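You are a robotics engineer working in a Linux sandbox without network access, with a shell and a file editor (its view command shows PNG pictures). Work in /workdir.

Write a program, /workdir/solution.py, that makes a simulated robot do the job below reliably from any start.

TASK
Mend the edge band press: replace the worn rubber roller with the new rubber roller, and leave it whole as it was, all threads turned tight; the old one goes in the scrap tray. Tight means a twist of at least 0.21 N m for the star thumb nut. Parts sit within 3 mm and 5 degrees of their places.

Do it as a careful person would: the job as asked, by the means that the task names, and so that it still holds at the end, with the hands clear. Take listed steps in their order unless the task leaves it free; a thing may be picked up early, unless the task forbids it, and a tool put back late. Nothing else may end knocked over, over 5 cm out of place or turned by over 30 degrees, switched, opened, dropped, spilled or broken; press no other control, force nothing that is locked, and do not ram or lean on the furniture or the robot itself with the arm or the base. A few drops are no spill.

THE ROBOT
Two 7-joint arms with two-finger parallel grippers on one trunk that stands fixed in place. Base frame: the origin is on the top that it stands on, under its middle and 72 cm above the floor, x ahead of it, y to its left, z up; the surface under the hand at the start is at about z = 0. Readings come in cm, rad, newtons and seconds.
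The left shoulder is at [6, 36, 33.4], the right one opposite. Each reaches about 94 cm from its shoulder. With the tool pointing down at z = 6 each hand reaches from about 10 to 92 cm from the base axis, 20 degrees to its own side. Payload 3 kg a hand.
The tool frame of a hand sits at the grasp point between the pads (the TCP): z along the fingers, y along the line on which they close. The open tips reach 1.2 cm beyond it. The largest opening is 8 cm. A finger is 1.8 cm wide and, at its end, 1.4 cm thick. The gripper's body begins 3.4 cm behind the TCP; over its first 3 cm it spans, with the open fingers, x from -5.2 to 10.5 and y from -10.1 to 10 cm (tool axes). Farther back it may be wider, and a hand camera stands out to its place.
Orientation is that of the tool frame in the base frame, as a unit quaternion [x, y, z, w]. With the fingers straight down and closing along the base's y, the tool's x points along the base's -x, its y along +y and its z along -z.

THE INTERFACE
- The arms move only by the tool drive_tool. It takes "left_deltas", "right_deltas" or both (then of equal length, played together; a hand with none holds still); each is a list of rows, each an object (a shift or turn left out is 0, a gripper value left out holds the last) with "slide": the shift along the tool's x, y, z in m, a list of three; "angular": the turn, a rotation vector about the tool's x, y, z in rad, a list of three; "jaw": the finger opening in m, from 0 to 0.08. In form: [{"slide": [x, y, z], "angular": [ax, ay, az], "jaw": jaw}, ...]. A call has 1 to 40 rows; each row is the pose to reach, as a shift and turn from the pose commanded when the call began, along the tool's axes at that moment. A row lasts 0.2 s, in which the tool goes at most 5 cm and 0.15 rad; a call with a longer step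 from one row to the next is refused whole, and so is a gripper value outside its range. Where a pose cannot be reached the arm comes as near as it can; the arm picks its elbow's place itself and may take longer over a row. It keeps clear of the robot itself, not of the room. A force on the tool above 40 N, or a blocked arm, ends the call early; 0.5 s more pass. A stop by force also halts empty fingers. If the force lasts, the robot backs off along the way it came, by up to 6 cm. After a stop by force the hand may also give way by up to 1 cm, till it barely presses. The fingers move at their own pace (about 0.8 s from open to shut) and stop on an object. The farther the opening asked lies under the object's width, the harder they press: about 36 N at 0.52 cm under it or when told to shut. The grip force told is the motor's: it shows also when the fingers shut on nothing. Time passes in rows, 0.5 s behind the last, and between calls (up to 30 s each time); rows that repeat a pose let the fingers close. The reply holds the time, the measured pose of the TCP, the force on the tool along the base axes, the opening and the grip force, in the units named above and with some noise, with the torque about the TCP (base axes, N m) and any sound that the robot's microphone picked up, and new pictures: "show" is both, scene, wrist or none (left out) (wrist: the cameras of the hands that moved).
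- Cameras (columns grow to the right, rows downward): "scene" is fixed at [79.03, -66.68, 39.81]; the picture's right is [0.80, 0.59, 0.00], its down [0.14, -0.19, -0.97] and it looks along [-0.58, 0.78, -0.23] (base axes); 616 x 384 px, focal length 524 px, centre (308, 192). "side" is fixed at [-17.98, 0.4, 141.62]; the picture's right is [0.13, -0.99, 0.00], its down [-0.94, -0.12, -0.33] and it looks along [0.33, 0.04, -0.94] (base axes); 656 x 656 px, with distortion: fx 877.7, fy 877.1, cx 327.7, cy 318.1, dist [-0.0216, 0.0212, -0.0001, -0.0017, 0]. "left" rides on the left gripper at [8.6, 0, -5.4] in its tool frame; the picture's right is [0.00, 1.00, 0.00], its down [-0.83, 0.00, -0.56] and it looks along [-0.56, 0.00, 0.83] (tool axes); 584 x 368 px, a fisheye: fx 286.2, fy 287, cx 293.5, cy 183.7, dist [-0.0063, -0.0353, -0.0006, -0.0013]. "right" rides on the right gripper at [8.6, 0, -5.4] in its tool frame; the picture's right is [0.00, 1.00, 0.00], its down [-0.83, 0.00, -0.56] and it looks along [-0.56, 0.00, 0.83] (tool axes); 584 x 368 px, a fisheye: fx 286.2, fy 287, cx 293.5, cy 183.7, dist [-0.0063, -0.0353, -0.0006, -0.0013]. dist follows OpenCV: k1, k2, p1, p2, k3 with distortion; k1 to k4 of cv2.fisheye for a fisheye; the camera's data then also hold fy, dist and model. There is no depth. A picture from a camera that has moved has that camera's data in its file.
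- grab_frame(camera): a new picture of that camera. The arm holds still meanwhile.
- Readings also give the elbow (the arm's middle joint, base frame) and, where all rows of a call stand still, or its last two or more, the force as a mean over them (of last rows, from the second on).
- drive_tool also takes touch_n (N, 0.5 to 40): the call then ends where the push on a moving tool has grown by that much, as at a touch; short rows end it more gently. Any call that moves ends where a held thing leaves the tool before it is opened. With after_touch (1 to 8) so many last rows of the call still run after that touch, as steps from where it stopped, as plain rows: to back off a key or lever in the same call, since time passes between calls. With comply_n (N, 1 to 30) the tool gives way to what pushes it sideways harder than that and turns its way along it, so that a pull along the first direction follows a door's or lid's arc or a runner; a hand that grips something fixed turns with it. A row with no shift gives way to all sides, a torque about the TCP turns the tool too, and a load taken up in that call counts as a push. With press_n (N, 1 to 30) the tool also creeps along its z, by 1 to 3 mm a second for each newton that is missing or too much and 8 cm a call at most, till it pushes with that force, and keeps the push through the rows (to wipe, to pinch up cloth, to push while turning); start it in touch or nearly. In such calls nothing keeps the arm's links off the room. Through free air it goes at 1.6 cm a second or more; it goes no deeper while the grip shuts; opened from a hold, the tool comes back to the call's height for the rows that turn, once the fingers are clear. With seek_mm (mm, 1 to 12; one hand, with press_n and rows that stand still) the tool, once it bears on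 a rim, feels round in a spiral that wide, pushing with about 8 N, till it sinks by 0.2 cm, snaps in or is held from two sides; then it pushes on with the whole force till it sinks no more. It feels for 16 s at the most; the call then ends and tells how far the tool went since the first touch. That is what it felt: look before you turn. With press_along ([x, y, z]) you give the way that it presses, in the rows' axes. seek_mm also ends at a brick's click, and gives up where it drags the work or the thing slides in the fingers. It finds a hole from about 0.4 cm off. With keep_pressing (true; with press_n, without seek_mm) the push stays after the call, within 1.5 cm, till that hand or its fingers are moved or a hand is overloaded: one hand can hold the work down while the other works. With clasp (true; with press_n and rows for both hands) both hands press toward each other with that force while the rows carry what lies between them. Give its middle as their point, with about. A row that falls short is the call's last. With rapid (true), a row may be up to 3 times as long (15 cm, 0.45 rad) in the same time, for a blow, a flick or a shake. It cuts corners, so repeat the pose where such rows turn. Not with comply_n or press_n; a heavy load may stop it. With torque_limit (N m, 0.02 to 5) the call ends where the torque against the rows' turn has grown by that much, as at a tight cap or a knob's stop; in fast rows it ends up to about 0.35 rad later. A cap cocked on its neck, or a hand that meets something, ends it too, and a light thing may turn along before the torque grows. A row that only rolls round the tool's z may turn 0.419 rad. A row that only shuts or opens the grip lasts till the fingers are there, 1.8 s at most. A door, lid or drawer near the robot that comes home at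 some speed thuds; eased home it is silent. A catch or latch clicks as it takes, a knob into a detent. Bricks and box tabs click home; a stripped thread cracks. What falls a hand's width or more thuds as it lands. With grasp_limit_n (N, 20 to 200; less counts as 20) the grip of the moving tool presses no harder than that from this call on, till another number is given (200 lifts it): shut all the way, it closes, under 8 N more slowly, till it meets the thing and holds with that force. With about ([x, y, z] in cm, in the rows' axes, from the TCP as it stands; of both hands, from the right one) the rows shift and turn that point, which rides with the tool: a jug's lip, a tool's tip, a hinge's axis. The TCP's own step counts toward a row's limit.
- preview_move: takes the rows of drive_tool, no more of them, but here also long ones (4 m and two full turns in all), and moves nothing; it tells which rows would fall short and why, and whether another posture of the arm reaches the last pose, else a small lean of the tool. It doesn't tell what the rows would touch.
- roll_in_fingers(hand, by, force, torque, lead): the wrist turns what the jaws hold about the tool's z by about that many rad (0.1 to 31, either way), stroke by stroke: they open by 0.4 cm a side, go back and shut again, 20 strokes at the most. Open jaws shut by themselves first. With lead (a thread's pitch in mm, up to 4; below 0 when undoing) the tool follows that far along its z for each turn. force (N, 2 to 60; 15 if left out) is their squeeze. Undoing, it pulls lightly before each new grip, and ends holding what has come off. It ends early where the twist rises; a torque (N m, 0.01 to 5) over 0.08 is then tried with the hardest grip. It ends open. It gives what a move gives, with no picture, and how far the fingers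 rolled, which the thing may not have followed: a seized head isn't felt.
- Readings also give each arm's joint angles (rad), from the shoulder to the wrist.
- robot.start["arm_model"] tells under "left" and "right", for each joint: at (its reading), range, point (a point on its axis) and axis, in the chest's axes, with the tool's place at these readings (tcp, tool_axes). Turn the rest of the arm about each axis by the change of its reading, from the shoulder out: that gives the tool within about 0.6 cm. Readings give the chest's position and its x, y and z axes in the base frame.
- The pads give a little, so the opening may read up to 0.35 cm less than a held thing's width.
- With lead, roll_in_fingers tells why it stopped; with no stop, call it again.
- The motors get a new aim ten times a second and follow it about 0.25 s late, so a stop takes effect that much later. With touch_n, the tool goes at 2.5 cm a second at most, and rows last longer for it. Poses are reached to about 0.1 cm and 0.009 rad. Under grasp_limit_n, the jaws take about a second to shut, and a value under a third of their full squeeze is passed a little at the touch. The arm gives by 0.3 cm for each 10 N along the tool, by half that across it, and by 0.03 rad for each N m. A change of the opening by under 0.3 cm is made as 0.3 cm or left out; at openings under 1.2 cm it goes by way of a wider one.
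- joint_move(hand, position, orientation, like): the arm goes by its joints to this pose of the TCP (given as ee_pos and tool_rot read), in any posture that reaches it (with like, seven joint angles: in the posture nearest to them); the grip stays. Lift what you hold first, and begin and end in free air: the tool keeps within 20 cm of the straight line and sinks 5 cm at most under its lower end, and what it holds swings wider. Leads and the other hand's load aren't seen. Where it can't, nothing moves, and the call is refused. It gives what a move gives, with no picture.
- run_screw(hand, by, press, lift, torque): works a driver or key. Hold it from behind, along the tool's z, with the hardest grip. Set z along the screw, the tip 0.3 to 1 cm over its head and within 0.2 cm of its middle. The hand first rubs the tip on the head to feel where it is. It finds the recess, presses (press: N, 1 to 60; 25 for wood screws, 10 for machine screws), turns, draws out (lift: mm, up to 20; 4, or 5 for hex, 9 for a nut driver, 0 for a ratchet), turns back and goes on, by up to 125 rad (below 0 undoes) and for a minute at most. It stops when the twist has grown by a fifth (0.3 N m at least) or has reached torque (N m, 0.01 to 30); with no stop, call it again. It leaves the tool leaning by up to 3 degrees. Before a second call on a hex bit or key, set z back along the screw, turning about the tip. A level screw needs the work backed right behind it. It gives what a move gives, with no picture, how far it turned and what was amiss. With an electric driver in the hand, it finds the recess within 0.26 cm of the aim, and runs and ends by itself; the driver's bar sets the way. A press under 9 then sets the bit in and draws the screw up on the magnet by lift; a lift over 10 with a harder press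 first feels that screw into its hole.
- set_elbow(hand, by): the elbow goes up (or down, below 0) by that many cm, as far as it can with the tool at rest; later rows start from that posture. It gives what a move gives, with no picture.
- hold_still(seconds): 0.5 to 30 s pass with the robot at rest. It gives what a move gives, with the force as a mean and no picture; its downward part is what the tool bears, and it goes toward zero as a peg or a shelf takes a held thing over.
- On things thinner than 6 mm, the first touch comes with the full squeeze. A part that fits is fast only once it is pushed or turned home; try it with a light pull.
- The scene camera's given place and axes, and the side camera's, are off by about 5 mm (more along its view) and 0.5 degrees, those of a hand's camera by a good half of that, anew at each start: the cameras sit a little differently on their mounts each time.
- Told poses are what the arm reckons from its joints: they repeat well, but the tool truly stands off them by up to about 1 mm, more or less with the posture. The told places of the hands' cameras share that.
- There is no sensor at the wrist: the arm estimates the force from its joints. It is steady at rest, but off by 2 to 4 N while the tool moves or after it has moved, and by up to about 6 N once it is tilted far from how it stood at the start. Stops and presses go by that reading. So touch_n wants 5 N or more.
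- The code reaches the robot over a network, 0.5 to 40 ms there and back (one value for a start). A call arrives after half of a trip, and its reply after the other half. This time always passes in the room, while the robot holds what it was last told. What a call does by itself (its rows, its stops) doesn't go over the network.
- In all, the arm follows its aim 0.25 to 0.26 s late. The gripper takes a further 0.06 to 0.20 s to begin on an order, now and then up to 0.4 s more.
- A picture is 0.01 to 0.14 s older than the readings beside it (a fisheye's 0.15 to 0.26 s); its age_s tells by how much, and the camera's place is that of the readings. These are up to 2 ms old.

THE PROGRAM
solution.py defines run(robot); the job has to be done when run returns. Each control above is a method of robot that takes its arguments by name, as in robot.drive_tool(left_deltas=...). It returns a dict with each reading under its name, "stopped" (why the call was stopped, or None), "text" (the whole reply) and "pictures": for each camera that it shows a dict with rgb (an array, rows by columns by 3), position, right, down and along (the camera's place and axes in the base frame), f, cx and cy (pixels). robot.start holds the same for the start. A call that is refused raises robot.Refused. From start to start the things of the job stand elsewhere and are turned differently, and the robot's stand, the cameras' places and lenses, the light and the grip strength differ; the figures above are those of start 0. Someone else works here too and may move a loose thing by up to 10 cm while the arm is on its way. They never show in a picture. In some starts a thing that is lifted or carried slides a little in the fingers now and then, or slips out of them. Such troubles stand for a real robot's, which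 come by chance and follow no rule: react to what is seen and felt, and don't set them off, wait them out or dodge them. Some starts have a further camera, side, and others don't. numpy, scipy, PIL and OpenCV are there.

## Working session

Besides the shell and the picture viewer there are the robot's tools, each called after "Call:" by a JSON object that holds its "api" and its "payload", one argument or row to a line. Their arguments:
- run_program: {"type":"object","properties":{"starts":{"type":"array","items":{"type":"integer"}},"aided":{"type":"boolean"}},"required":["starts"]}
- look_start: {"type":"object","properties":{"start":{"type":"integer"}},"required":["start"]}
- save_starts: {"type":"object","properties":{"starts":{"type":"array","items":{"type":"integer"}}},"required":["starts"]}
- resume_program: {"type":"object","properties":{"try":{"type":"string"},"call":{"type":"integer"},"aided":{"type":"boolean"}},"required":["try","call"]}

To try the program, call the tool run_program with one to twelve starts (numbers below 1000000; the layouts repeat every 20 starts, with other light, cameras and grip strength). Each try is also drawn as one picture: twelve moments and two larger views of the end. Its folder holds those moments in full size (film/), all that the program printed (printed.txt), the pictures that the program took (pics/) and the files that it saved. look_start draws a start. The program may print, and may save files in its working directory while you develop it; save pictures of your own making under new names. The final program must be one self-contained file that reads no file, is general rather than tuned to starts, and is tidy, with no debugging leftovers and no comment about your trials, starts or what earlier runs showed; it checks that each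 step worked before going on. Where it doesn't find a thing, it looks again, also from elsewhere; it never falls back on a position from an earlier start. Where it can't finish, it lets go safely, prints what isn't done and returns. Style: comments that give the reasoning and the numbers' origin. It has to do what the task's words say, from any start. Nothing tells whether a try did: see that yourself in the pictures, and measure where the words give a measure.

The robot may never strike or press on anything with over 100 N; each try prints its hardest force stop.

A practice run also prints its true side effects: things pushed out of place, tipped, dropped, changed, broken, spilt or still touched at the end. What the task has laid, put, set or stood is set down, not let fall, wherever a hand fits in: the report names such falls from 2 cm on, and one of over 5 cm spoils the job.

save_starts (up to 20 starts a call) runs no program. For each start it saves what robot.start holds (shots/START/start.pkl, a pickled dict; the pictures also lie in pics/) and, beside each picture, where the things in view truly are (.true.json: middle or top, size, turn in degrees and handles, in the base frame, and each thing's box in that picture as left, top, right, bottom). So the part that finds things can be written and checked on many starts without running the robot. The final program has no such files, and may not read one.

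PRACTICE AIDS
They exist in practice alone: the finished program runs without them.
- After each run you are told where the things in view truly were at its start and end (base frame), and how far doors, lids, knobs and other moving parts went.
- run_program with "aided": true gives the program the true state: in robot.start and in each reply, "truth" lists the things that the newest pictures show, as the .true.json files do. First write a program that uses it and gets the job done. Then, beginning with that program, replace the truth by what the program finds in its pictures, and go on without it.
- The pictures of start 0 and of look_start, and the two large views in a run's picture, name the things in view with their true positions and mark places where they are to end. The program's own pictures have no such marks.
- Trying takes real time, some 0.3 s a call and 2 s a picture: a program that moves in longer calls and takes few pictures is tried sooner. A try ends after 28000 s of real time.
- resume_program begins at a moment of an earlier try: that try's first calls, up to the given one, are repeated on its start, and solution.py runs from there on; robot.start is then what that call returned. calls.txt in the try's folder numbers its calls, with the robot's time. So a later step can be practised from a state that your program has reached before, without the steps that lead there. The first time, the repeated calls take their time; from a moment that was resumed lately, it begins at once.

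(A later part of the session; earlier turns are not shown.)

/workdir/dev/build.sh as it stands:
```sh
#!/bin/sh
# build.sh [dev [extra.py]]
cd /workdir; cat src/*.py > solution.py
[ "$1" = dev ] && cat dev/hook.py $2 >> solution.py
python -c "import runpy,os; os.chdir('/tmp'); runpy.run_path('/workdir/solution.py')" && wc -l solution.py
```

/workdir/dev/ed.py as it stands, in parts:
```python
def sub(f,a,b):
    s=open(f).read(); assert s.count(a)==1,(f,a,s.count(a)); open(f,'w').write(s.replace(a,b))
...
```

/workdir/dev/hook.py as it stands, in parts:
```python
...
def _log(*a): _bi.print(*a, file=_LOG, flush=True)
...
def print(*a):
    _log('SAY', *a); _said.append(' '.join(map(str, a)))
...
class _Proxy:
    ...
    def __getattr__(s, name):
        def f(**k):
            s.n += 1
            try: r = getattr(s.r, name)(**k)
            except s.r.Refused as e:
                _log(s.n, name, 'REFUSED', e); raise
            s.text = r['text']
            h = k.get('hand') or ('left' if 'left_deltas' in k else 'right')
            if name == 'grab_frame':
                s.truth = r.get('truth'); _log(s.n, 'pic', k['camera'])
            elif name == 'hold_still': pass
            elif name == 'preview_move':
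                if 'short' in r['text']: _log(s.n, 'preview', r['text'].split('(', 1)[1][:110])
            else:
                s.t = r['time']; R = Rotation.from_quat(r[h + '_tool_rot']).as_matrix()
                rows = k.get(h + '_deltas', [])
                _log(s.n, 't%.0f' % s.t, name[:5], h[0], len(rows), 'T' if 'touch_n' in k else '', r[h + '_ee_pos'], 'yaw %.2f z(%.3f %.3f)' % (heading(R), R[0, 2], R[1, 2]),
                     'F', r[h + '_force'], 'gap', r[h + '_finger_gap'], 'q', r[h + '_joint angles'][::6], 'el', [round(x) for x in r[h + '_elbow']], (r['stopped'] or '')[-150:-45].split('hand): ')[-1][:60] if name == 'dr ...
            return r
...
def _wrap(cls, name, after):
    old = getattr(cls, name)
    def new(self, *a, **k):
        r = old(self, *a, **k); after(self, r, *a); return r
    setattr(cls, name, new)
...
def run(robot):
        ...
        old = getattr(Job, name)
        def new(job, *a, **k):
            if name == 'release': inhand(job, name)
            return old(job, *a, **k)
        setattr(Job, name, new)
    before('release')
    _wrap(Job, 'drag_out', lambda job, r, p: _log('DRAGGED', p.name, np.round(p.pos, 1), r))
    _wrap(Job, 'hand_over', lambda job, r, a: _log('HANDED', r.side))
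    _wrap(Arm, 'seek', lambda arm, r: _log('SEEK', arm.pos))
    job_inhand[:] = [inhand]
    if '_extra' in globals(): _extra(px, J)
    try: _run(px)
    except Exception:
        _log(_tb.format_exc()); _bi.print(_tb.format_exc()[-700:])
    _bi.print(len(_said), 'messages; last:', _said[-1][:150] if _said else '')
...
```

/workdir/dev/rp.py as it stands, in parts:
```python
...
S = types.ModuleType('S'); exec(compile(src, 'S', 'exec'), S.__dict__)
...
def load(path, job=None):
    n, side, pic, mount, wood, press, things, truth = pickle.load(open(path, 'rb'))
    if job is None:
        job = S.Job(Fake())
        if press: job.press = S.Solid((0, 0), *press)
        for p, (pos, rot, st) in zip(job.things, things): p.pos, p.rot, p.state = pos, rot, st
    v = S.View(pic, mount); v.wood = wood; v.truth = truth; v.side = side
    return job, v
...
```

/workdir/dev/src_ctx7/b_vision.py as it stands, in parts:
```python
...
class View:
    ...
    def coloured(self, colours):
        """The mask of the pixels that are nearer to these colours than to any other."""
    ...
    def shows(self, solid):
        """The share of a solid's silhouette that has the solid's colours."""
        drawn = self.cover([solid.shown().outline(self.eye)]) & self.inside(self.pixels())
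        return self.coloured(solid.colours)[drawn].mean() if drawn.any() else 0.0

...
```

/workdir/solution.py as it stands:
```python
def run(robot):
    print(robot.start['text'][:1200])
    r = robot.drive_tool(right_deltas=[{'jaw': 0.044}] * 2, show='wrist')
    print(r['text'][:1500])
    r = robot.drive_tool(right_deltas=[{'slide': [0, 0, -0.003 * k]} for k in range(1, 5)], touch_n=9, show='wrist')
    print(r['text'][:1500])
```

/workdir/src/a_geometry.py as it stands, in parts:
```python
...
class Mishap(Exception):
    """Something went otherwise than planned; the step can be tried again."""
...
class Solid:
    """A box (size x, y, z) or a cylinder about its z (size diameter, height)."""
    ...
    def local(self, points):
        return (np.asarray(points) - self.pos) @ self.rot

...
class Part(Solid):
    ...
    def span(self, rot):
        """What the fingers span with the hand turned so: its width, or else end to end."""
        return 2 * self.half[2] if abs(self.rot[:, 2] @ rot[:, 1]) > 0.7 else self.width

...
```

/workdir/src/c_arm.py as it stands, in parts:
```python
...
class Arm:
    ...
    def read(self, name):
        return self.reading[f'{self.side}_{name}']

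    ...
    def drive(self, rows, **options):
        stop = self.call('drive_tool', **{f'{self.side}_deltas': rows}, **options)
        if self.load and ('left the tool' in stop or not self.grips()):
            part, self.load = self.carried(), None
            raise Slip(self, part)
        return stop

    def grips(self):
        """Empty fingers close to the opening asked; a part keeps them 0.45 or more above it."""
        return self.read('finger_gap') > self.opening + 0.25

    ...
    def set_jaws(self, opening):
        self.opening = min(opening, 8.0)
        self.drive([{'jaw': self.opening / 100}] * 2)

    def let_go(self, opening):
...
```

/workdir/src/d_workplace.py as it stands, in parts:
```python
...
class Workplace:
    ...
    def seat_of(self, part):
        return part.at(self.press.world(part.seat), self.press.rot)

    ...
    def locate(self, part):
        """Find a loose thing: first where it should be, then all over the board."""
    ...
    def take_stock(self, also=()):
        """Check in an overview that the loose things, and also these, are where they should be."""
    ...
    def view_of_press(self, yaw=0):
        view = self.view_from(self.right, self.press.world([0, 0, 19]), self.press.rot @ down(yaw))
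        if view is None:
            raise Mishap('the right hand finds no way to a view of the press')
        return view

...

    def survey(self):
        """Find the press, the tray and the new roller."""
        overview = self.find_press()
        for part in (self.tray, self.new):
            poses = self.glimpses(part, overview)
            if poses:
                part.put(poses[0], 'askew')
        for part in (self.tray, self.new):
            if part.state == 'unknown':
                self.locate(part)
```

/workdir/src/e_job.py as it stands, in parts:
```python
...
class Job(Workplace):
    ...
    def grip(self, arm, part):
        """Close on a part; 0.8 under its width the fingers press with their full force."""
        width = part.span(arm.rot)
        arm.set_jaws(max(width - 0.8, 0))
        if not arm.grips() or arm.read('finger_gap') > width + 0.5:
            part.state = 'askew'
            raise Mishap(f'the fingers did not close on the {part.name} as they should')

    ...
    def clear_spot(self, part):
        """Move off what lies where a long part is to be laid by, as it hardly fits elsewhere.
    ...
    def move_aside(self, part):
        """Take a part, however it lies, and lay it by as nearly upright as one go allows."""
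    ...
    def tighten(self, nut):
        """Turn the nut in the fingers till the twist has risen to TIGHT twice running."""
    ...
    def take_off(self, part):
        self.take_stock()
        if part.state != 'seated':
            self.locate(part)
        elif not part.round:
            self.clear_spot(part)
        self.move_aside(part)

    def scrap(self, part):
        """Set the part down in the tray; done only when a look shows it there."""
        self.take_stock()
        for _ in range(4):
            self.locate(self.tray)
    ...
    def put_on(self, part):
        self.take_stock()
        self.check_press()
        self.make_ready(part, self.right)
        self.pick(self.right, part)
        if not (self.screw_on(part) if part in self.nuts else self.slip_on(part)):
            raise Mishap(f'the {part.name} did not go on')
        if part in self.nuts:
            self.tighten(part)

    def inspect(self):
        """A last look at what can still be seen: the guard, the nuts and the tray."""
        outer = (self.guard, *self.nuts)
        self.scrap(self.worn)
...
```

Call:
{"api": "resume_program", "payload": {
  "try": "045_start130",
  "call": 530,
  "aided": true
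}}

```text
start 130: the program ran to its end; ended at 860 s after 2 calls; force stops 1, the hardest at 40 N; side effects: none; picture: runs/046_start130/film.png
truly, at the start (base frame, cm): steel roller middle [27.9, 18.0, 6.8], turned -90.0 degrees; steel roller middle [27.9, 8.0, 6.8], turned -90.0 degrees; new rubber roller middle [22.8, -9.0, 3.8], turned -108.0 degrees; brass collar middle [27.9, 13.0, 8.8], turned -90.0 degrees; roller yoke middle [27.9, 13.0, 9.8], turned -90.0 degrees; spacer sleeve middle [27.9, 22.8, 11.1], turned -90.0 degrees; spacer sleeve middle [27.9, 3.2, 11.1], turned -90.0 degrees; finger guard middle [27.9, 13.0, 12.3], turned -90.0 degrees; star thumb nut middle [27.9, 22.8, 13.6], turned -90.0 degrees; star thumb nut middle [27.9, 3.2, 13.6], turned -90.0 degrees; worn rubber roller middle [27.9, 13.0, 6.2], turned -90.0 degrees; scrap top [28.9, -19.0, 2.2], turned -90.0 degrees; hinge leaflet middle [64.4, -9.5, 13.3], turned -90.0 degrees; lid middle [81.0, 11.0, 23.6], turned 70.0 degrees; press leaflet middle [64.4, 35.5, 13.3], turned -90.0 degrees; scrap tray middle [28.9, -19.0, 3.6], turned -90.0 degrees
truly, at the end (base frame, cm): steel roller middle [27.8, 18.0, 6.8], turned -90.0 degrees; steel roller middle [27.9, 8.0, 6.8], turned -90.0 degrees; new rubber roller middle [27.8, 13.0, 6.2], turned -88.0 degrees; brass collar middle [27.8, 13.0, 8.8], turned 106.0 degrees; roller yoke middle [27.8, 13.0, 9.8], turned -90.0 degrees; spacer sleeve middle [27.8, 22.8, 11.1], turned -61.0 degrees; spacer sleeve middle [27.9, 3.2, 11.1], turned -90.0 degrees; finger guard middle [47.8, 13.2, 2.1], turned -90.0 degrees; star thumb nut middle [42.9, -8.0, 2.9], turned 95.0 degrees; star thumb nut middle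 [37.9, -5.0, 2.9], turned 125.0 degrees; worn rubber roller middle [29.0, -18.8, 4.2], turned -81.0 degrees; scrap top [28.9, -19.1, 2.2], turned -90.0 degrees; press job board middle [36.9, 13.0, 1.9], turned -90.0 degrees; press base middle [27.3, 13.0, 7.8], turned -90.0 degrees; press leaflet middle [64.4, 35.5, 13.3], turned -90.0 degrees; hinge leaflet middle [64.4, -9.5, 13.3], turned -90.0 degrees
ue: [0.17, -0.3, -0.03]
left_finger_gap: 5.81
left_finger_force: 0.0
left_joint angles: [0.702, -0.211, -0.613, 1.723, -0.119, 1.59, 0.099]
left_elbow: [9.08, 39.6, 65.7]
right_ee_pos: [47.86, 13.04, 3.16]
right_tool_rot: [0.71, -0.704, 0.001, -0.001]
right_force: [0.9, -3.5, 4.7]
right_wrist_torque: [0.42, 0.12, 0.06]
right_finger_gap: 6.71
right_finger_force: 0.1
right_joint angles: [0.571, 0.775, 0.305, 1.798, -0.368, 0.623, -0.483]
right_elbow: [28.0, -18.9, 50.51]
right joints allow a turn about the tool's z of: [3.316, -3.491]
chest position: [-0.0, -0.01, 33.4]
chest axes: [[1.0, 0.0, 0.0], [0.0, 1.0, 0.0], [0.0, 0.0, 1.0]]
time: 859.1
left_ee_pos: [55.98, 36.03, 54.01]
left_tool_rot: [-0.001, 1.0, -0.001, 0.001]
left_force: [-2.2, 0.5, -1.3]
left_mean force: [-2.21, 0.56, -1.35]
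left_wrist_torque: [0.16, -0.29, -0.03]
left_finger_gap: 5.81
left_finger_force: 0.1
left_joint angles: [0.702, -0.211, -0.613, 1.723, -0.119, 1.59, 0.099]
left_elbow: [9.08, 39.6, 65.7]
right_ee_pos: [47.82, 13.04, 3.19]
right_tool_rot: [0.71, -0.704, 0.0, -0.001]
right_force: [0.9, -1.9, 2.3]
right_mean force: [0.67, -4.04, 6.9]
right_wrist_torque: [0.31, 0.18, -0.13]
right_finger_gap: 6.38
right_finger_force: 0.1
right_joint angles: [0.569, 0.773, 0.305, 1.801, -0.368, 0.621, -0.485]
right_elbow: [28.01, -18.99, 50.51]
right joints allow a turn about the tool's z of: [3.316, -3.491]
chest position: [-0.0, -0.01, 33.4]
chest axes: [[1.0, 0.0, 0.0], [0.0, 1.0, 0.0], [0.0, 0.0, 1.0]]
stops so far: 1, the hardest at 40 N
stopped in row 1 (right hand): the force on the tool passed its limit at 40 N (the readings are from after the stop); the commanded pose is now the measured one
time: 860.5
left_ee_pos: [55.98, 36.03, 54.0]
left_tool_rot: [-0.001, 1.0, -0.001, 0.001]
left_force: [-2.2, 0.6, -1.4]
left_wrist_torque: [0.15, -0.29, -0.02]
left_finger_gap: 5.81
left_finger_force: 0.0
left_joint angles: [0.702, -0.209, -0.613, 1.723, -0.119, 1.59, 0.099]
left_elbow: [9.08, 39.6, 65.7]
right_ee_pos: [47.86, 13.06, 4.33]
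right_tool_rot: [0.71, -0.704, -0.001, -0.001]
right_force: [0.8, -1.4, 2.2]
right_wrist_torque: [0.16, 0.29, -0.07]
right_finger_gap: 6.38
right_finger_force: 0.0
right_joint angles: [0.562, 0.75, 0.316, 1.806, -0.36, 0.641, -0.49]
right_elbow: [27.71, -19.3, 51.2]
right joints allow a turn about the tool's z of: [3.316, -3.491]
chest position: [-0.0, -0.01, 33.4]
chest axes: [[1.0, 0.0, 0.0], [0.0, 1.0, 0.0], [0.0, 0.0, 1.0]]
stops so far: 1, the hardest at 40 N
```

```bash
cd /workdir && cp dev/final_045.py solution.py; cat dev/rp.py dev/ed.py; ls -d runs/*/ | while read d; do n=$(ls $d | grep -c 'pkl$'); [ $n -gt 40 ] && echo -n "$d:$n "; done | sed 's/runs\///g'
```

```text
"""Offline replay helpers: load saved views into a Job."""
import pickle, sys, glob, types, numpy as np, cv2
src = ''.join(open(f).read() for f in sorted(glob.glob('/workdir/src/*.py')))
S = types.ModuleType('S'); exec(compile(src, 'S', 'exec'), S.__dict__)
class Fake:
    start = pickle.load(open('/workdir/shots/0/start.pkl', 'rb'))
def load(path, job=None):
    n, side, pic, mount, wood, press, things, truth = pickle.load(open(path, 'rb'))
    if job is None:
        job = S.Job(Fake())
        if press: job.press = S.Solid((0, 0), *press)
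        for p, (pos, rot, st) in zip(job.things, things): p.pos, p.rot, p.state = pos, rot, st
    v = S.View(pic, mount); v.wood = wood; v.truth = truth; v.side = side
    return job, v
PAL = dict(wood=(200,170,120), red=(255,0,0), orange=(255,130,0), yellow=(255,255,0), green=(0,170,0), blue=(0,0,255), brown=(110,50,20), steel=(200,200,220), black=(0,0,0))
def classes(v):
    out = np.zeros(v.rgb.shape, np.uint8)
    for k in S.COLOURS: out[v.coloured((k,))] = PAL.get(k, (255, 0, 255))
    return out
def draw(v, img, part, col=(0,255,0), s=1, o=(0, 0)):
    px = (v.project(part.shown().outline(v.eye)) - o + 0.5) * s
    cv2.polylines(img, [np.rint(px).astype(np.int32)], True, col, 1)
def crop(v, img, pos, r=45, s=3):
    c = np.rint(v.project(pos)).astype(int); pad = cv2.copyMakeBorder(img.astype(np.uint8), 300, 300, 300, 300, 0)
    return cv2.resize(pad[c[1]-r+300:c[1]+r+300, c[0]-r+300:c[0]+r+300], None, fx=s, fy=s, interpolation=cv2.INTER_NEAREST), c - r
def save(rows, name='/workdir/pics/t.png'):
    w = max(sum(i.shape[1] for i in r) for r in rows)
    im = np.vstack([np.pad(np.hstack(r), ((0, 0), (0, w - sum(i.shape[1] for i in r)), (0, 0))) for r in rows])
    cv2.imwrite(name, im[..., ::-1].astype(np.uint8))
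def sub(f,a,b):
    s=open(f).read(); assert s.count(a)==1,(f,a,s.count(a)); open(f,'w').write(s.replace(a,b))
def cut(f,a,b,new):
    s=open(f).read(); assert s.count(a)==1,(f,a,s.count(a)); i=s.index(a); j=s.index(b,i) if b else len(s); open(f,'w').write(s[:i]+new+s[j:])
G,V,A,W,J,H=['/workdir/'+x for x in ('src/a_geometry.py','src/b_vision.py','src/c_arm.py','src/d_workplace.py','src/e_job.py','dev/hook.py')]
012_start0/:42 013_start0/:132 016_start0/:53 016_start1/:46 016_start13/:60 016_start17/:52 017_start10/:64 017_start11/:56 017_start2/:52 017_start23/:51 017_start24/:51 017_start25/:66 017_start32/:56 017_start39/:55 017_start7/:54 017_start8/:55 020_start29/:68 020_start35/:69 022_start34/:65 022_start38/:53 023_start20/:74 023_start26/:74 023_start27/:136 023_start35/:146 023_start36/:55 023_start41/:86 023_start54/:100 023_start58/:83 024_start26/:146 024_start27/:111 024_start36/:121 024_start41/:105 024_start43/:86 025_start61/:55 025_start62/:51 025_start63/:57 025_start64/:60 025_start65/:52 025_start66/:56 025_start67/:88 025_start68/:70 025_start69/:57 026_start70/:121 026_start71/:90 026_start72/:143 026_start73/:99 026_start74/:78 026_start75/:87 027_start76/:115 027_start77/:110 027_start78/:108 027_start79/:83 027_start80/:123 027_start81/:89 028_start83/:76 028_start84/:149 028_start85/:85 028_start87/:122 029_start90/:51 029_start91/:56 029_start92/:57 029_start93/:56 029_start94/:55 029_start95/:51 029_start96/:51 029_start97/:58 029_start98/:56 029_start99/:61 038_start113/:50 038_start15/:51 038_start93/:51 039_start202/:93 039_start206/:46 039_start208/:101 039_start210/:102 039_start213/:71 039_start217/:72 044_start206/:58 
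```

```bash
cd /workdir && cat > dev/seat.py <<'EOF'
import sys; sys.path.insert(0,'/workdir/dev')
from rp import *
from multiprocessing import Pool
import collections
def one(run):
    out=[]
    for f in sorted(glob.glob(run+'/v*.pkl')):
        try: job,v=load(f)
        except Exception as e: continue
        if job.press is None or v.side!='right': continue
        e=job.press.local(v.eye)
        kind='press' if np.linalg.norm(e-(-8.6,0,24.4))<1.2 else 'over' if np.linalg.norm(e[:2]-(3.5,-10))<2.5 and e[2]>40 else None
        if not kind or job.worn.state=='seated': continue
        order=[job.new,*job.stack[:-1][::-1]]
        k=0
        while k<len(order) and order[k].state=='seated': k+=1
        for idx,pos in ((k-1,True),(k,False)):
            if 0<=idx<len(order):
                p=order[idx]; s=job.seat_of(p)
                if p is job.yoke: s=S.Solid((1.6,3,0.1),s.pos+(0,0,.4),s.rot,s.colours)
                if not pos and np.linalg.norm(p.pos-s.pos)<8: continue
                out.append((kind,idx,p.name,pos,v.shows(s),f))
    return out
if __name__=='__main__':
    runs=[d for d in glob.glob('/workdir/runs/0[234]*') if int(d.split('/')[-1][:3])>=22]
    R=sum(Pool(8).map(one,runs),[])
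    D=collections.defaultdict(list)
    for k,i,n,pos,s,f in R: D[k,i,n,pos].append((round(float(s),2),f[14:]))
    for key in sorted(D):
        a=sorted(D[key]); print(key,len(a),[x[0] for x in a[:4]],'med',a[len(a)//2][0],[x[0] for x in a[-4:]], a[0][1] if key[3] else a[-1][1])
EOF
time python dev/seat.py
```

```text
('over', 0, 'new roller', False) 95 [0.0, 0.0, 0.0, 0.0] med 0.0 [0.0, 0.0, 0.0, 0.0] 044_start206/v0175.pkl
('over', 0, 'new roller', True) 68 [0.43, 0.44, 0.44, 0.45] med 0.72 [0.77, 0.77, 0.77, 0.78] 027_start81/v0480.pkl
('over', 1, 'brass collar', False) 60 [0.07, 0.08, 0.08, 0.08] med 0.1 [0.13, 0.14, 0.14, 0.14] 029_start98/v0388.pkl
('over', 1, 'brass collar', True) 83 [0.0, 0.0, 0.0, 0.0] med 0.74 [0.77, 0.78, 0.79, 0.79] 026_start70/v0809.pkl
('over', 2, 'yoke', False) 66 [0.05, 0.06, 0.06, 0.06] med 0.07 [0.09, 0.09, 0.1, 0.1] 029_start94/v0391.pkl
('over', 2, 'yoke', True) 82 [1.0, 1.0, 1.0, 1.0] med 1.0 [1.0, 1.0, 1.0, 1.0] 022_start34/v0446.pkl
('over', 3, 'spacer sleeve', False) 71 [0.0, 0.0, 0.0, 0.0] med 0.0 [0.05, 0.06, 0.07, 0.08] 023_start41/v0608.pkl
('over', 3, 'spacer sleeve', True) 64 [0.55, 0.58, 0.6, 0.6] med 0.67 [0.71, 0.71, 0.72, 0.73] 039_start210/v0616.pkl
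('over', 4, 'spacer sleeve', False) 59 [0.0, 0.0, 0.0, 0.0] med 0.0 [0.02, 0.02, 0.03, 0.03] 025_start62/v0423.pkl
('over', 4, 'spacer sleeve', True) 67 [0.0, 0.0, 0.0, 0.0] med 0.36 [0.47, 0.48, 0.49, 0.49] 026_start75/v0630.pkl
('over', 5, 'finger guard', False) 61 [0.0, 0.0, 0.0, 0.0] med 0.0 [0.0, 0.0, 0.0, 0.0] 044_start206/v0422.pkl
('over', 5, 'finger guard', True) 92 [0.77, 0.78, 0.79, 0.79] med 0.83 [0.86, 0.86, 0.87, 0.88] 039_start210/v0701.pkl
('over', 6, 'star nut', False) 79 [0.0, 0.0, 0.0, 0.0] med 0.0 [0.0, 0.0, 0.01, 0.02] 026_start73/v0881.pkl
('over', 6, 'star nut', True) 72 [0.6, 0.6, 0.6, 0.61] med 0.63 [0.67, 0.67, 0.67, 0.67] 023_start35/v0924.pkl
('over', 7, 'star nut', False) 61 [0.0, 0.0, 0.0, 0.0] med 0.0 [0.0, 0.0, 0.0, 0.0] 044_start206/v0491.pkl
('over', 7, 'star nut', True) 104 [0.66, 0.67, 0.68, 0.68] med 0.71 [0.73, 0.73, 0.74, 0.74] 029_start90/v0592.pkl
('press', 0, 'new roller', False) 61 [0.0, 0.0, 0.0, 0.0] med 0.0 [0.0, 0.0, 0.0, 0.0] 044_start206/v0179.pkl
('press', 0, 'new roller', True) 72 [0.51, 0.51, 0.52, 0.52] med 0.74 [0.76, 0.76, 0.77, 0.78] 026_start72/v0505.pkl
('press', 1, 'brass collar', False) 64 [0.12, 0.12, 0.12, 0.12] med 0.13 [0.14, 0.15, 0.15, 0.15] 027_start78/v0501.pkl
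('press', 1, 'brass collar', True) 83 [0.0, 0.0, 0.01, 0.03] med 0.7 [0.76, 0.76, 0.77, 0.77] 027_start78/v0587.pkl
('press', 2, 'yoke', False) 66 [0.13, 0.13, 0.14, 0.14] med 0.16 [0.18, 0.18, 0.18, 0.19] 024_start41/v0528.pkl
('press', 2, 'yoke', True) 71 [1.0, 1.0, 1.0, 1.0] med 1.0 [1.0, 1.0, 1.0, 1.0] 022_start34/v0450.pkl
('press', 3, 'spacer sleeve', False) 69 [0.0, 0.01, 0.01, 0.01] med 0.04 [0.07, 0.07, 0.07, 0.08] 039_start217/v0470.pkl
('press', 3, 'spacer sleeve', True) 65 [0.71, 0.71, 0.72, 0.72] med 0.75 [0.77, 0.77, 0.78, 0.79] 023_start58/v0603.pkl
('press', 4, 'spacer sleeve', False) 64 [0.04, 0.05, 0.05, 0.05] med 0.08 [0.12, 0.13, 0.13, 0.14] 024_start26/v0891.pkl
('press', 4, 'spacer sleeve', True) 71 [0.0, 0.0, 0.0, 0.01] med 0.74 [0.77, 0.77, 0.78, 0.78] 026_start75/v0634.pkl
('press', 5, 'finger guard', False) 67 [0.0, 0.0, 0.0, 0.0] med 0.0 [0.04, 0.06, 0.1, 0.14] 023_start54/v0841.pkl
('press', 5, 'finger guard', True) 89 [0.72, 0.73, 0.74, 0.74] med 0.76 [0.79, 0.8, 0.8, 0.8] 039_start210/v0713.pkl
('press', 6, 'star nut', False) 80 [0.0, 0.0, 0.0, 0.0] med 0.0 [0.0, 0.0, 0.0, 0.0] 044_start206/v0456.pkl
('press', 6, 'star nut', True) 69 [0.62, 0.62, 0.63, 0.63] med 0.69 [0.79, 0.82, 0.83, 0.84] 027_start76/v0981.pkl
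('press', 7, 'star nut', False) 65 [0.0, 0.0, 0.0, 0.0] med 0.01 [0.04, 0.05, 0.06, 0.08] 038_start15/v0534.pkl
real	1m51.388s
user	3m27.848s
sys	0m3.509s
```

```bash
cd /workdir && cat >> dev/seat.py <<'EOF'
    prev=None
    for k,i,n,pos,s,f in R:
        if k=='press' and pos and s<0.6 and i: print(n,round(s,2),f[14:])
    first={}
    for k,i,n,pos,s,f in R:
        if k=='press' and pos: first.setdefault((f.split('/')[3],i),s)
    for i in range(8): print('first look',i,sorted(round(float(s),2) for (r,j),s in first.items() if j==i)[:5])
EOF
python dev/seat.py | grep -v "^('"; grep -h "right_finger_force\|finger_force" -r runs/046_start130/printed.txt | head -3; grep -n "finger_force" -r dev/*.py runs/00[1-9]*/printed.txt | head -20
```

```text
brass collar 0.03 027_start81/v0542.pkl
spacer sleeve 0.0 027_start81/v0709.pkl
brass collar 0.06 027_start77/v0506.pkl
spacer sleeve 0.01 027_start77/v0827.pkl
spacer sleeve 0.0 026_start75/v0634.pkl
spacer sleeve 0.0 027_start80/v0728.pkl
brass collar 0.01 026_start73/v0618.pkl
brass collar 0.52 026_start72/v0588.pkl
brass collar 0.42 026_start72/v0629.pkl
brass collar 0.37 026_start72/v0671.pkl
brass collar 0.35 026_start72/v0712.pkl
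brass collar 0.39 026_start72/v0753.pkl
brass collar 0.42 026_start72/v0794.pkl
brass collar 0.49 026_start72/v0836.pkl
brass collar 0.49 026_start72/v0878.pkl
brass collar 0.51 026_start72/v0921.pkl
brass collar 0.04 026_start70/v0813.pkl
brass collar 0.0 027_start78/v0587.pkl
brass collar 0.0 027_start78/v0626.pkl
first look 0 [0.69, 0.69, 0.71, 0.71, 0.71]
first look 1 [0.64, 0.66, 0.67, 0.68, 0.68]
first look 2 [1.0, 1.0, 1.0, 1.0, 1.0]
first look 3 [0.71, 0.71, 0.72, 0.72, 0.72]
first look 4 [0.68, 0.71, 0.71, 0.71, 0.72]
first look 5 [0.74, 0.75, 0.75, 0.75, 0.75]
first look 6 [0.62, 0.62, 0.63, 0.63, 0.63]
first look 7 []
left_finger_force: 0.0
right_finger_force: 0.1
left_finger_force: 0.1
dev/base0.py:29:        print(h,'to',np.round(p,2),'err',np.round(q-p,2),round(e,4),'F',r[h+'_force'],'T',r[h+'_wrist_torque'],'gap',r[h+'_finger_gap'],r[h+'_finger_force'],'q',r[h+'_joint angles'],r['stopped'])
dev/base0.py:33:        print(h,'jaw',w,'pos',r[h+'_ee_pos'],'F',r[h+'_force'],'T',r[h+'_wrist_torque'],'gap',r[h+'_finger_gap'],r[h+'_finger_force'],r['stopped'])
dev/base1.py:17:        log(s.n,tag,r['time'],r[h+'_ee_pos'],'F',r[h+'_force'],'Tz',r[h+'_wrist_torque'][2],'gap',r[h+'_finger_gap'],r[h+'_finger_force'],'q7',r[h+'_joint angles'][6],r['stopped'] or '',ex or '')
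runs/002_start2/printed.txt:13:left_finger_force: 0.0
runs/002_start2/printed.txt:21:right_finger_force: 0.1
runs/003_start2/printed.txt:8:{'stopped': None, 'time': 63.3, 'right_ee_pos': [27.92, 3.23, 14.55], 'right_tool_rot': [0.866, 0.501, -0.003, -0.002], 'right_force': [0.8, -0.1, 0.8], 'right_mean force': [0.78, -0.06, 0.93], 'right_wrist_torque': [-0.06, 0.19, -0.01], 'right_finger_gap': 4.84, 'right_finger_force': 0.1, 'right_joint angles': [0.436, 0.068, 0.614, 2.566, -0.065, 0.525, -3.086], 'right_elbow': [12.0, -27.89, 64.51], 'chest position': [-0.0, 0.01, 33.4], 'chest axes': [[1.0, 0.0, 0.0], [0.0, 1.0, 0.0], [0.0, 0.0, 1.0]], 'fingers rolled': -12.566, 'strokes': 5}
runs/003_start2/printed.txt:18:right_finger_force: 0.1
runs/003_start2/printed.txt:26:{'stopped': None, 'time': 125.7, 'right_ee_pos': [27.89, 3.2, 14.76], 'right_tool_rot': [0.867, 0.499, -0.002, 0.004], 'right_force': [-0.7, -0.7, 0.5], 'right_mean force': [-0.61, -0.66, 0.55], 'right_wrist_torque': [0.07, -0.17, 0.08], 'right_finger_gap': 4.84, 'right_finger_force': 0.1, 'right_joint angles': [0.387, 0.065, 0.665, 2.564, -0.089, 0.538, -3.058], 'right_elbow': [11.99, -28.1, 64.5], 'chest position': [-0.0, 0.01, 33.4], 'chest axes': [[1.0, 0.0, 0.0], [0.0, 1.0, 0.0], [0.0, 0.0, 1.0]], 'fingers rolled': -12.566, 'strokes': 5}
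runs/003_start2/printed.txt:29:{'stopped': None, 'time': 187.8, 'right_ee_pos': [27.88, 3.16, 15.02], 'right_tool_rot': [0.868, 0.497, 0.001, -0.001], 'right_force': [0.9, -0.2, -0.1], 'right_mean force': [0.86, -0.19, -0.08], 'right_wrist_torque': [0.01, -0.02, -0.03], 'right_finger_gap': 4.84, 'right_finger_force': 0.1, 'right_joint angles': [0.384, 0.051, 0.67, 2.573, -0.063, 0.529, -3.075], 'right_elbow': [11.6, -28.2, 64.6], 'chest position': [-0.0, 0.01, 33.4], 'chest axes': [[1.0, 0.0, 0.0], [0.0, 1.0, 0.0], [0.0, 0.0, 1.0]], 'fingers rolled': -12.566, 'strokes': 5}
runs/003_start2/printed.txt:32:{'stopped': 'it has come off its thread and is still held', 'time': 205.8, 'right_ee_pos': [27.82, 3.17, 15.51], 'right_tool_rot': [0.821, 0.571, 0.0, -0.002], 'right_force': [0.0, -0.2, -0.4], 'right_wrist_torque': [0.11, -0.07, 0.1], 'right_finger_gap': 3.12, 'right_finger_force': 27.0, 'right_joint angles': [0.375, 0.033, 0.681, 2.571, -0.033, 0.543, -3.272], 'right_elbow': [11.01, -28.4, 64.8], 'chest position': [-0.0, 0.01, 33.4], 'chest axes': [[1.0, 0.0, 0.0], [0.0, 1.0, 0.0], [0.0, 0.0, 1.0]], 'fingers rolled': -3.316, 'strokes': 2}
```

```bash
cd /workdir && cat > solution.py <<'EOF'
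def run(robot):
    def say(tag, r):
        print(tag, r['right_ee_pos'], r['right_force'], r.get('right_mean force'), r['right_wrist_torque'], r['right_finger_gap'], r['right_finger_force'], (r['stopped'] or '')[:90])
        for t in r.get('truth') or []:
            if t['name'] == 'finger guard': print('   guard', t['centre'], t['yaw'], t['tilt'])
    say('start', robot.start)
    say('hold', robot.hold_still(seconds=1))
    say('close', robot.drive_tool(right_deltas=[{'jaw': 0.044}] * 2, show='wrist'))
    say('close again', robot.drive_tool(right_deltas=[{'jaw': 0.044}] * 2, show='wrist'))
    say('close again', robot.drive_tool(right_deltas=[{'jaw': 0.044}] * 2, show='wrist'))
    say('open', robot.drive_tool(right_deltas=[{'jaw': 0.067}] * 2, show='wrist'))
    say('up', robot.drive_tool(right_deltas=[{'slide': [0, 0, -0.002]}] * 2))
    for k in range(7):
        say('down', robot.drive_tool(right_deltas=[{'slide': [0, 0, 0.0006]}] * 4))
EOF
```

```text
(no output)
```

Call:
{"api": "resume_program", "payload": {
  "try": "045_start130",
  "call": 530,
  "aided": true
}}

```text
start 130: the program ran to its end; ended at 874 s after 13 calls; force stops 1, the hardest at 40 N; side effects: bp board is still touched; picture: runs/047_start130/film.png
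truly, at the start (base frame, cm): steel roller middle [27.9, 18.0, 6.8], turned -90.0 degrees; steel roller middle [27.9, 8.0, 6.8], turned -90.0 degrees; new rubber roller middle [22.8, -9.0, 3.8], turned -108.0 degrees; brass collar middle [27.9, 13.0, 8.8], turned -90.0 degrees; roller yoke middle [27.9, 13.0, 9.8], turned -90.0 degrees; spacer sleeve middle [27.9, 22.8, 11.1], turned -90.0 degrees; spacer sleeve middle [27.9, 3.2, 11.1], turned -90.0 degrees; finger guard middle [27.9, 13.0, 12.3], turned -90.0 degrees; star thumb nut middle [27.9, 22.8, 13.6], turned -90.0 degrees; star thumb nut middle [27.9, 3.2, 13.6], turned -90.0 degrees; worn rubber roller middle [27.9, 13.0, 6.2], turned -90.0 degrees; scrap top [28.9, -19.0, 2.2], turned -90.0 degrees; hinge leaflet middle [64.4, -9.5, 13.3], turned -90.0 degrees; lid middle [81.0, 11.0, 23.6], turned 70.0 degrees; press leaflet middle [64.4, 35.5, 13.3], turned -90.0 degrees; scrap tray middle [28.9, -19.0, 3.6], turned -90.0 degrees
truly, at the end (base frame, cm): steel roller middle [27.8, 18.0, 6.8], turned -90.0 degrees; steel roller middle [27.9, 8.0, 6.8], turned -90.0 degrees; new rubber roller middle [27.8, 13.0, 6.2], turned -88.0 degrees; brass collar middle [27.8, 13.0, 8.8], turned 106.0 degrees; roller yoke middle [27.8, 13.0, 9.8], turned -90.0 degrees; spacer sleeve middle [27.8, 22.8, 11.1], turned -61.0 degrees; spacer sleeve middle [27.9, 3.2, 11.1], turned -90.0 degrees; finger guard middle [47.8, 13.2, 2.1], turned -90.0 degrees; star thumb nut middle [42.9, -8.0, 2.9], turned 95.0 degrees; star thumb nut middle [37.9, -5.0, 2.9], turned 125.0 degrees; worn rubber roller middle [29.0, -18.8, 4.2], turned -81.0 degrees; press job board middle [36.9, 13.0, 1.9], turned -90.0 degrees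; press base middle [27.3, 13.0, 7.8], turned -90.0 degrees; press leaflet middle [64.4, 35.5, 13.3], turned -90.0 degrees; hinge leaflet middle [64.4, -9.5, 13.3], turned -90.0 degrees; white spirit bottle middle [81.0, 11.0, 12.2], turned 70.0 degrees
start [47.86, 13.04, 3.16] [0.9, -3.5, 4.7] None [0.42, 0.12, 0.06] 6.71 0.1 
   guard [47.8, 13.1, 2.1] -90.0 0
hold [47.86, 13.05, 3.16] [1.4, -2.8, 4.8] [1.39, -2.99, 4.76] [0.42, 0.16, 0.04] 6.71 0.1 
   guard [47.8, 13.1, 2.1] -90.0 0
close [47.83, 13.06, 3.17] [1.2, -2.5, 3.6] [1.11, -3.61, 6.51] [0.28, 0.23, 0.13] 5.57 0.1 stopped in row 1 (right hand): the force on the tool passed its limit at 40 N (the reading
   guard [47.7, 13.2, 2.1] -90.0 0
close again [47.83, 13.06, 3.18] [1.2, -3.2, 4.7] [1.72, -2.81, 3.47] [0.03, 0.26, 0.19] 5.1 35.5 
   guard [47.7, 13.2, 2.1] -90.0 0
close again [47.84, 13.06, 3.18] [1.5, -2.8, 3.1] [1.46, -2.73, 3.53] [0.29, 0.22, 0.24] 5.1 35.5 
   guard [47.8, 13.2, 2.1] -90.0 0
open [47.84, 13.06, 3.17] [1.6, -2.7, 3.1] [1.57, -2.74, 3.16] [0.24, 0.24, 0.24] 6.71 0.0 
   guard [47.8, 13.2, 2.1] -90.0 0
up [47.84, 13.06, 3.39] [1.6, -2.6, 2.8] None [0.18, 0.22, 0.08] 6.71 0.1 
   guard [47.8, 13.2, 2.1] -90.0 0
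down [47.79, 13.07, 3.27] [1.5, -2.2, 2.8] [1.56, -2.2, 2.82] [0.34, 0.25, 0.09] 6.71 0.0 
   guard [47.8, 13.2, 2.1] -90.0 0
down [47.79, 13.07, 3.27] [1.6, -2.2, 2.9] [1.56, -2.17, 2.85] [0.34, 0.25, 0.09] 6.71 0.0 
   guard [47.8, 13.2, 2.1] -90.0 0
down [47.82, 13.09, 3.17] [2.0, -2.3, 3.1] [1.92, -2.31, 3.14] [0.35, 0.23, 0.04] 6.71 0.1 
   guard [47.8, 13.2, 2.1] -90.0 0
down [47.82, 13.09, 3.17] [2.0, -2.3, 3.1] [1.93, -2.28, 3.04] [0.35, 0.22, 0.05] 6.71 0.0 
   guard [47.8, 13.2, 2.1] -90.0 0
down [47.83, 13.09, 3.16] [1.4, -2.7, 5.5] [1.42, -2.74, 5.36] [0.3, 0.13, 0.04] 6.71 0.1 
   guard [47.8, 13.2, 2.1] -90.0 0
down [47.83, 13.09, 3.16] [1.5, -2.6, 5.6] [1.52, -2.64, 5.58] [0.3, 0.16, 0.02] 6.71 0.0 
   guard [47.8, 13.2, 2.1] -90.0 0
down [47.83, 13.09, 3.16] [0.5, -3.8, 8.0] [0.53, -3.84, 8.12] [0.28, 0.14, 0.03] 6.71 0.0 
   guard [47.8, 13.2, 2.1] -90.0 0
```

```bash
cd /workdir && python - <<'EOF'
import sys; sys.path.insert(0,'dev')
from ed import *
sub(A,'''        self.opening = min(opening, 8.0)
        self.drive([{'jaw': self.opening / 100}] * 2)
''','''        """A fingertip that scrapes the board may stop the fingers; the hand then gives way."""
        self.opening = min(opening, 8.0)
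        if all(self.drive([{'jaw': self.opening / 100}] * 2) for _ in range(3)):
            raise Mishap(f'the {self.side} fingers are blocked')
''')
sub(J,'''        """Close on a part; 0.8 under its width the fingers press with their full force."""
        width = part.span(arm.rot)
        arm.set_jaws(max(width - 0.8, 0))
        if not arm.grips() or arm.read('finger_gap') > width + 0.5:
''','''        """Close on a part; 0.8 under its width the fingers press with their full 36 N or so."""
        width = part.span(arm.rot)
        arm.set_jaws(max(width - 0.8, 0))
        if not arm.grips() or arm.read('finger_gap') > width + 0.5 or arm.read('finger_force') < 10:
''')
sub(J,'''            self.clear_spot(part)
        self.move_aside(part)

''','''            self.clear_spot(part)
        self.move_aside(part)
        self.take_stock()
        if part.state == 'seated':
            raise Mishap(f'the {part.name} is still on the press')

''')
sub(J,'''        if part in self.nuts:
            self.tighten(part)

''','''        if part in self.nuts:
            self.tighten(part)
        if not self.seen_on_seat(part):
            raise Mishap(f'the {part.name} is not in its place')

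''')
sub(W,'''    def survey(self):
''','''    def seen_on_seat(self, part):
        """Look whether the part that was put on last is there; if not, find out where it is."""
        # Most of the yoke lies over steel; only its middle hides something coloured.
        patch = Solid((1.6, 3, 0.8), part.pos, part.rot, part.colours) if part is self.yoke else part
        # A part fills 0.6 or more of its outline with its colours, what lies behind it 0.2 at most.
        if self.view_of_press().shows(patch) < 0.4:
            self.locate(part)
        return part.state == 'seated'

    def survey(self):
''')
sub(H,"'gap', r[h + '_finger_gap'],","'gap', r[h + '_finger_gap'], r[h + '_finger_force'],")
s=open(H).read()
s=s.replace("    _wrap(Arm, 'seek'","    _wrap(Workplace, 'seen_on_seat', lambda job, r, p: _log('ONSEAT', p.name, r))\n    _wrap(Job, 'grip', lambda job, r, arm, p: _log('GRIP', p.name, arm.read('finger_gap'), arm.read('finger_force')))\n    _wrap(Arm, 'seek'")
open(H,'w').write(s)
sub('dev/seat.py',"S.Solid((1.6,3,0.1),s.pos+(0,0,.4),s.rot,s.colours)","S.Solid((1.6,3,0.8),s.pos,s.rot,s.colours)")
EOF
python dev/seat.py | grep "press.*yoke"; cat dev/exp_resume.py; cat dev/st2.sh
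```

```text
('press', 2, 'yoke', False) 66 [0.11, 0.11, 0.11, 0.11] med 0.13 [0.15, 0.15, 0.15, 0.15] 029_start90/v0369.pkl
('press', 2, 'yoke', True) 71 [1.0, 1.0, 1.0, 1.0] med 1.0 [1.0, 1.0, 1.0, 1.0] 022_start34/v0450.pkl

# practice: take up an earlier try at the moment of a saved view
_init, _steps = Job.__init__, Job.steps
def _view(n):
    _, side, pic, mount, wood, press, things, truth = _pk.load(open('/workdir/runs/%s/v%04d.pkl' % (TRY, n), 'rb'))
    v = View(pic, mount); v.wood = wood
    return v, mount, wood, Solid((0, 0), *press), things
def init(job, robot):
    _init(job, robot)
    first, _, _, press, _ = _view(FIRST); job.first_look = (press, first)
    _, job.right.mount, job.right.wood, job.press, things = _view(AT)
    for p, (pos, rot, st) in zip(job.things, things): p.pos, p.rot, p.state = pos, rot, st
    job.left.parked = True; job.right.opening = job.right.read('finger_gap')
Job.__init__ = init
Job.steps = lambda job: _steps(job)[FROM:TO]
#!/bin/sh
# st2.sh NNN : each drop with what was seen next
for d in /workdir/runs/$1_start*; do echo "== $(basename $d)"; python - $d/log.txt <<'PY'
import sys,re
out='';step=''
for l in open(sys.argv[1]):
    if l.startswith('STEP'):
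        if out: print(step,out)
        out='';step=' '.join(l.split()[3:5])[:16]+':'; on=False
    elif l.startswith('DROP'): out+=' D%s'%l.split()[-1].strip('[]'); on=True
    elif l.startswith('SAY Try'):
        if not ('slipped' in l and re.search(r' D[\d.]+$',out)): out+=' <'+l[21:60].strip()+'>'; on=True
    elif l.startswith('SAY'): out+=' '+l[4:70].strip()
    elif l.startswith('DRAGGED'): out+=' drag'
    elif l.startswith('FEELYOKE') and on: out+=' feel:'+''.join(x[0] for x in l.split()[1:3])
    elif l.startswith('EXAM') and on:
        m=re.search(r'EXAM (\w+).* (True|False) (\w+) .*lean (\d+).*TRUE., \[.*?, ([\d.]+)\], (\d+),.*array\(\[(.*)\]\)',l)
        if m:
            e=sum(float(x)**2 for x in m[7].split(','))**.5
            out+=' '+(m[1][:2]+':' if m[1] not in step and m[1][:4] not in step else '')+(m[3][0] if m[2]=='True' else '?')+('' if abs((int(m[4])-int(m[6])+90)%180-90)<20 else f'({m[4]}/{m[6]})')+('' if e<0.5 else '!%.1f'%e)
        else: out+=' ??'
if out: print(step,out)
PY
done
```

```bash
cd /workdir && cat > dev/exp_phantom.py <<'EOF'

# practice: the first grip of a step is only pretended
_grip, _grips, _persist2, _letgo = Job.grip, Arm.grips, Job.persist, Arm.let_go
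_ph = {'armed': None, 'on': False}
def grip(job, arm, part):
    if _ph['armed'] is part:
        _ph['armed'] = None; _ph['on'] = True; _log('PHANTOM', part.name); return
    return _grip(job, arm, part)
def let_go(arm, opening):
    _ph['on'] = False; return _letgo(arm, opening)
def persist(job, step, *a):
    _ph['armed'] = a[0] if a and a[0] not in job.nuts and step.__name__ in ('put_on', 'take_off') else None
    return _persist2(job, step, *a)
Job.grip, Arm.let_go, Job.persist = grip, let_go, persist
Arm.grips = lambda arm: _ph['on'] or _grips(arm)
EOF
dev/build.sh dev dev/exp_phantom.py
```

```text
2129 solution.py
```

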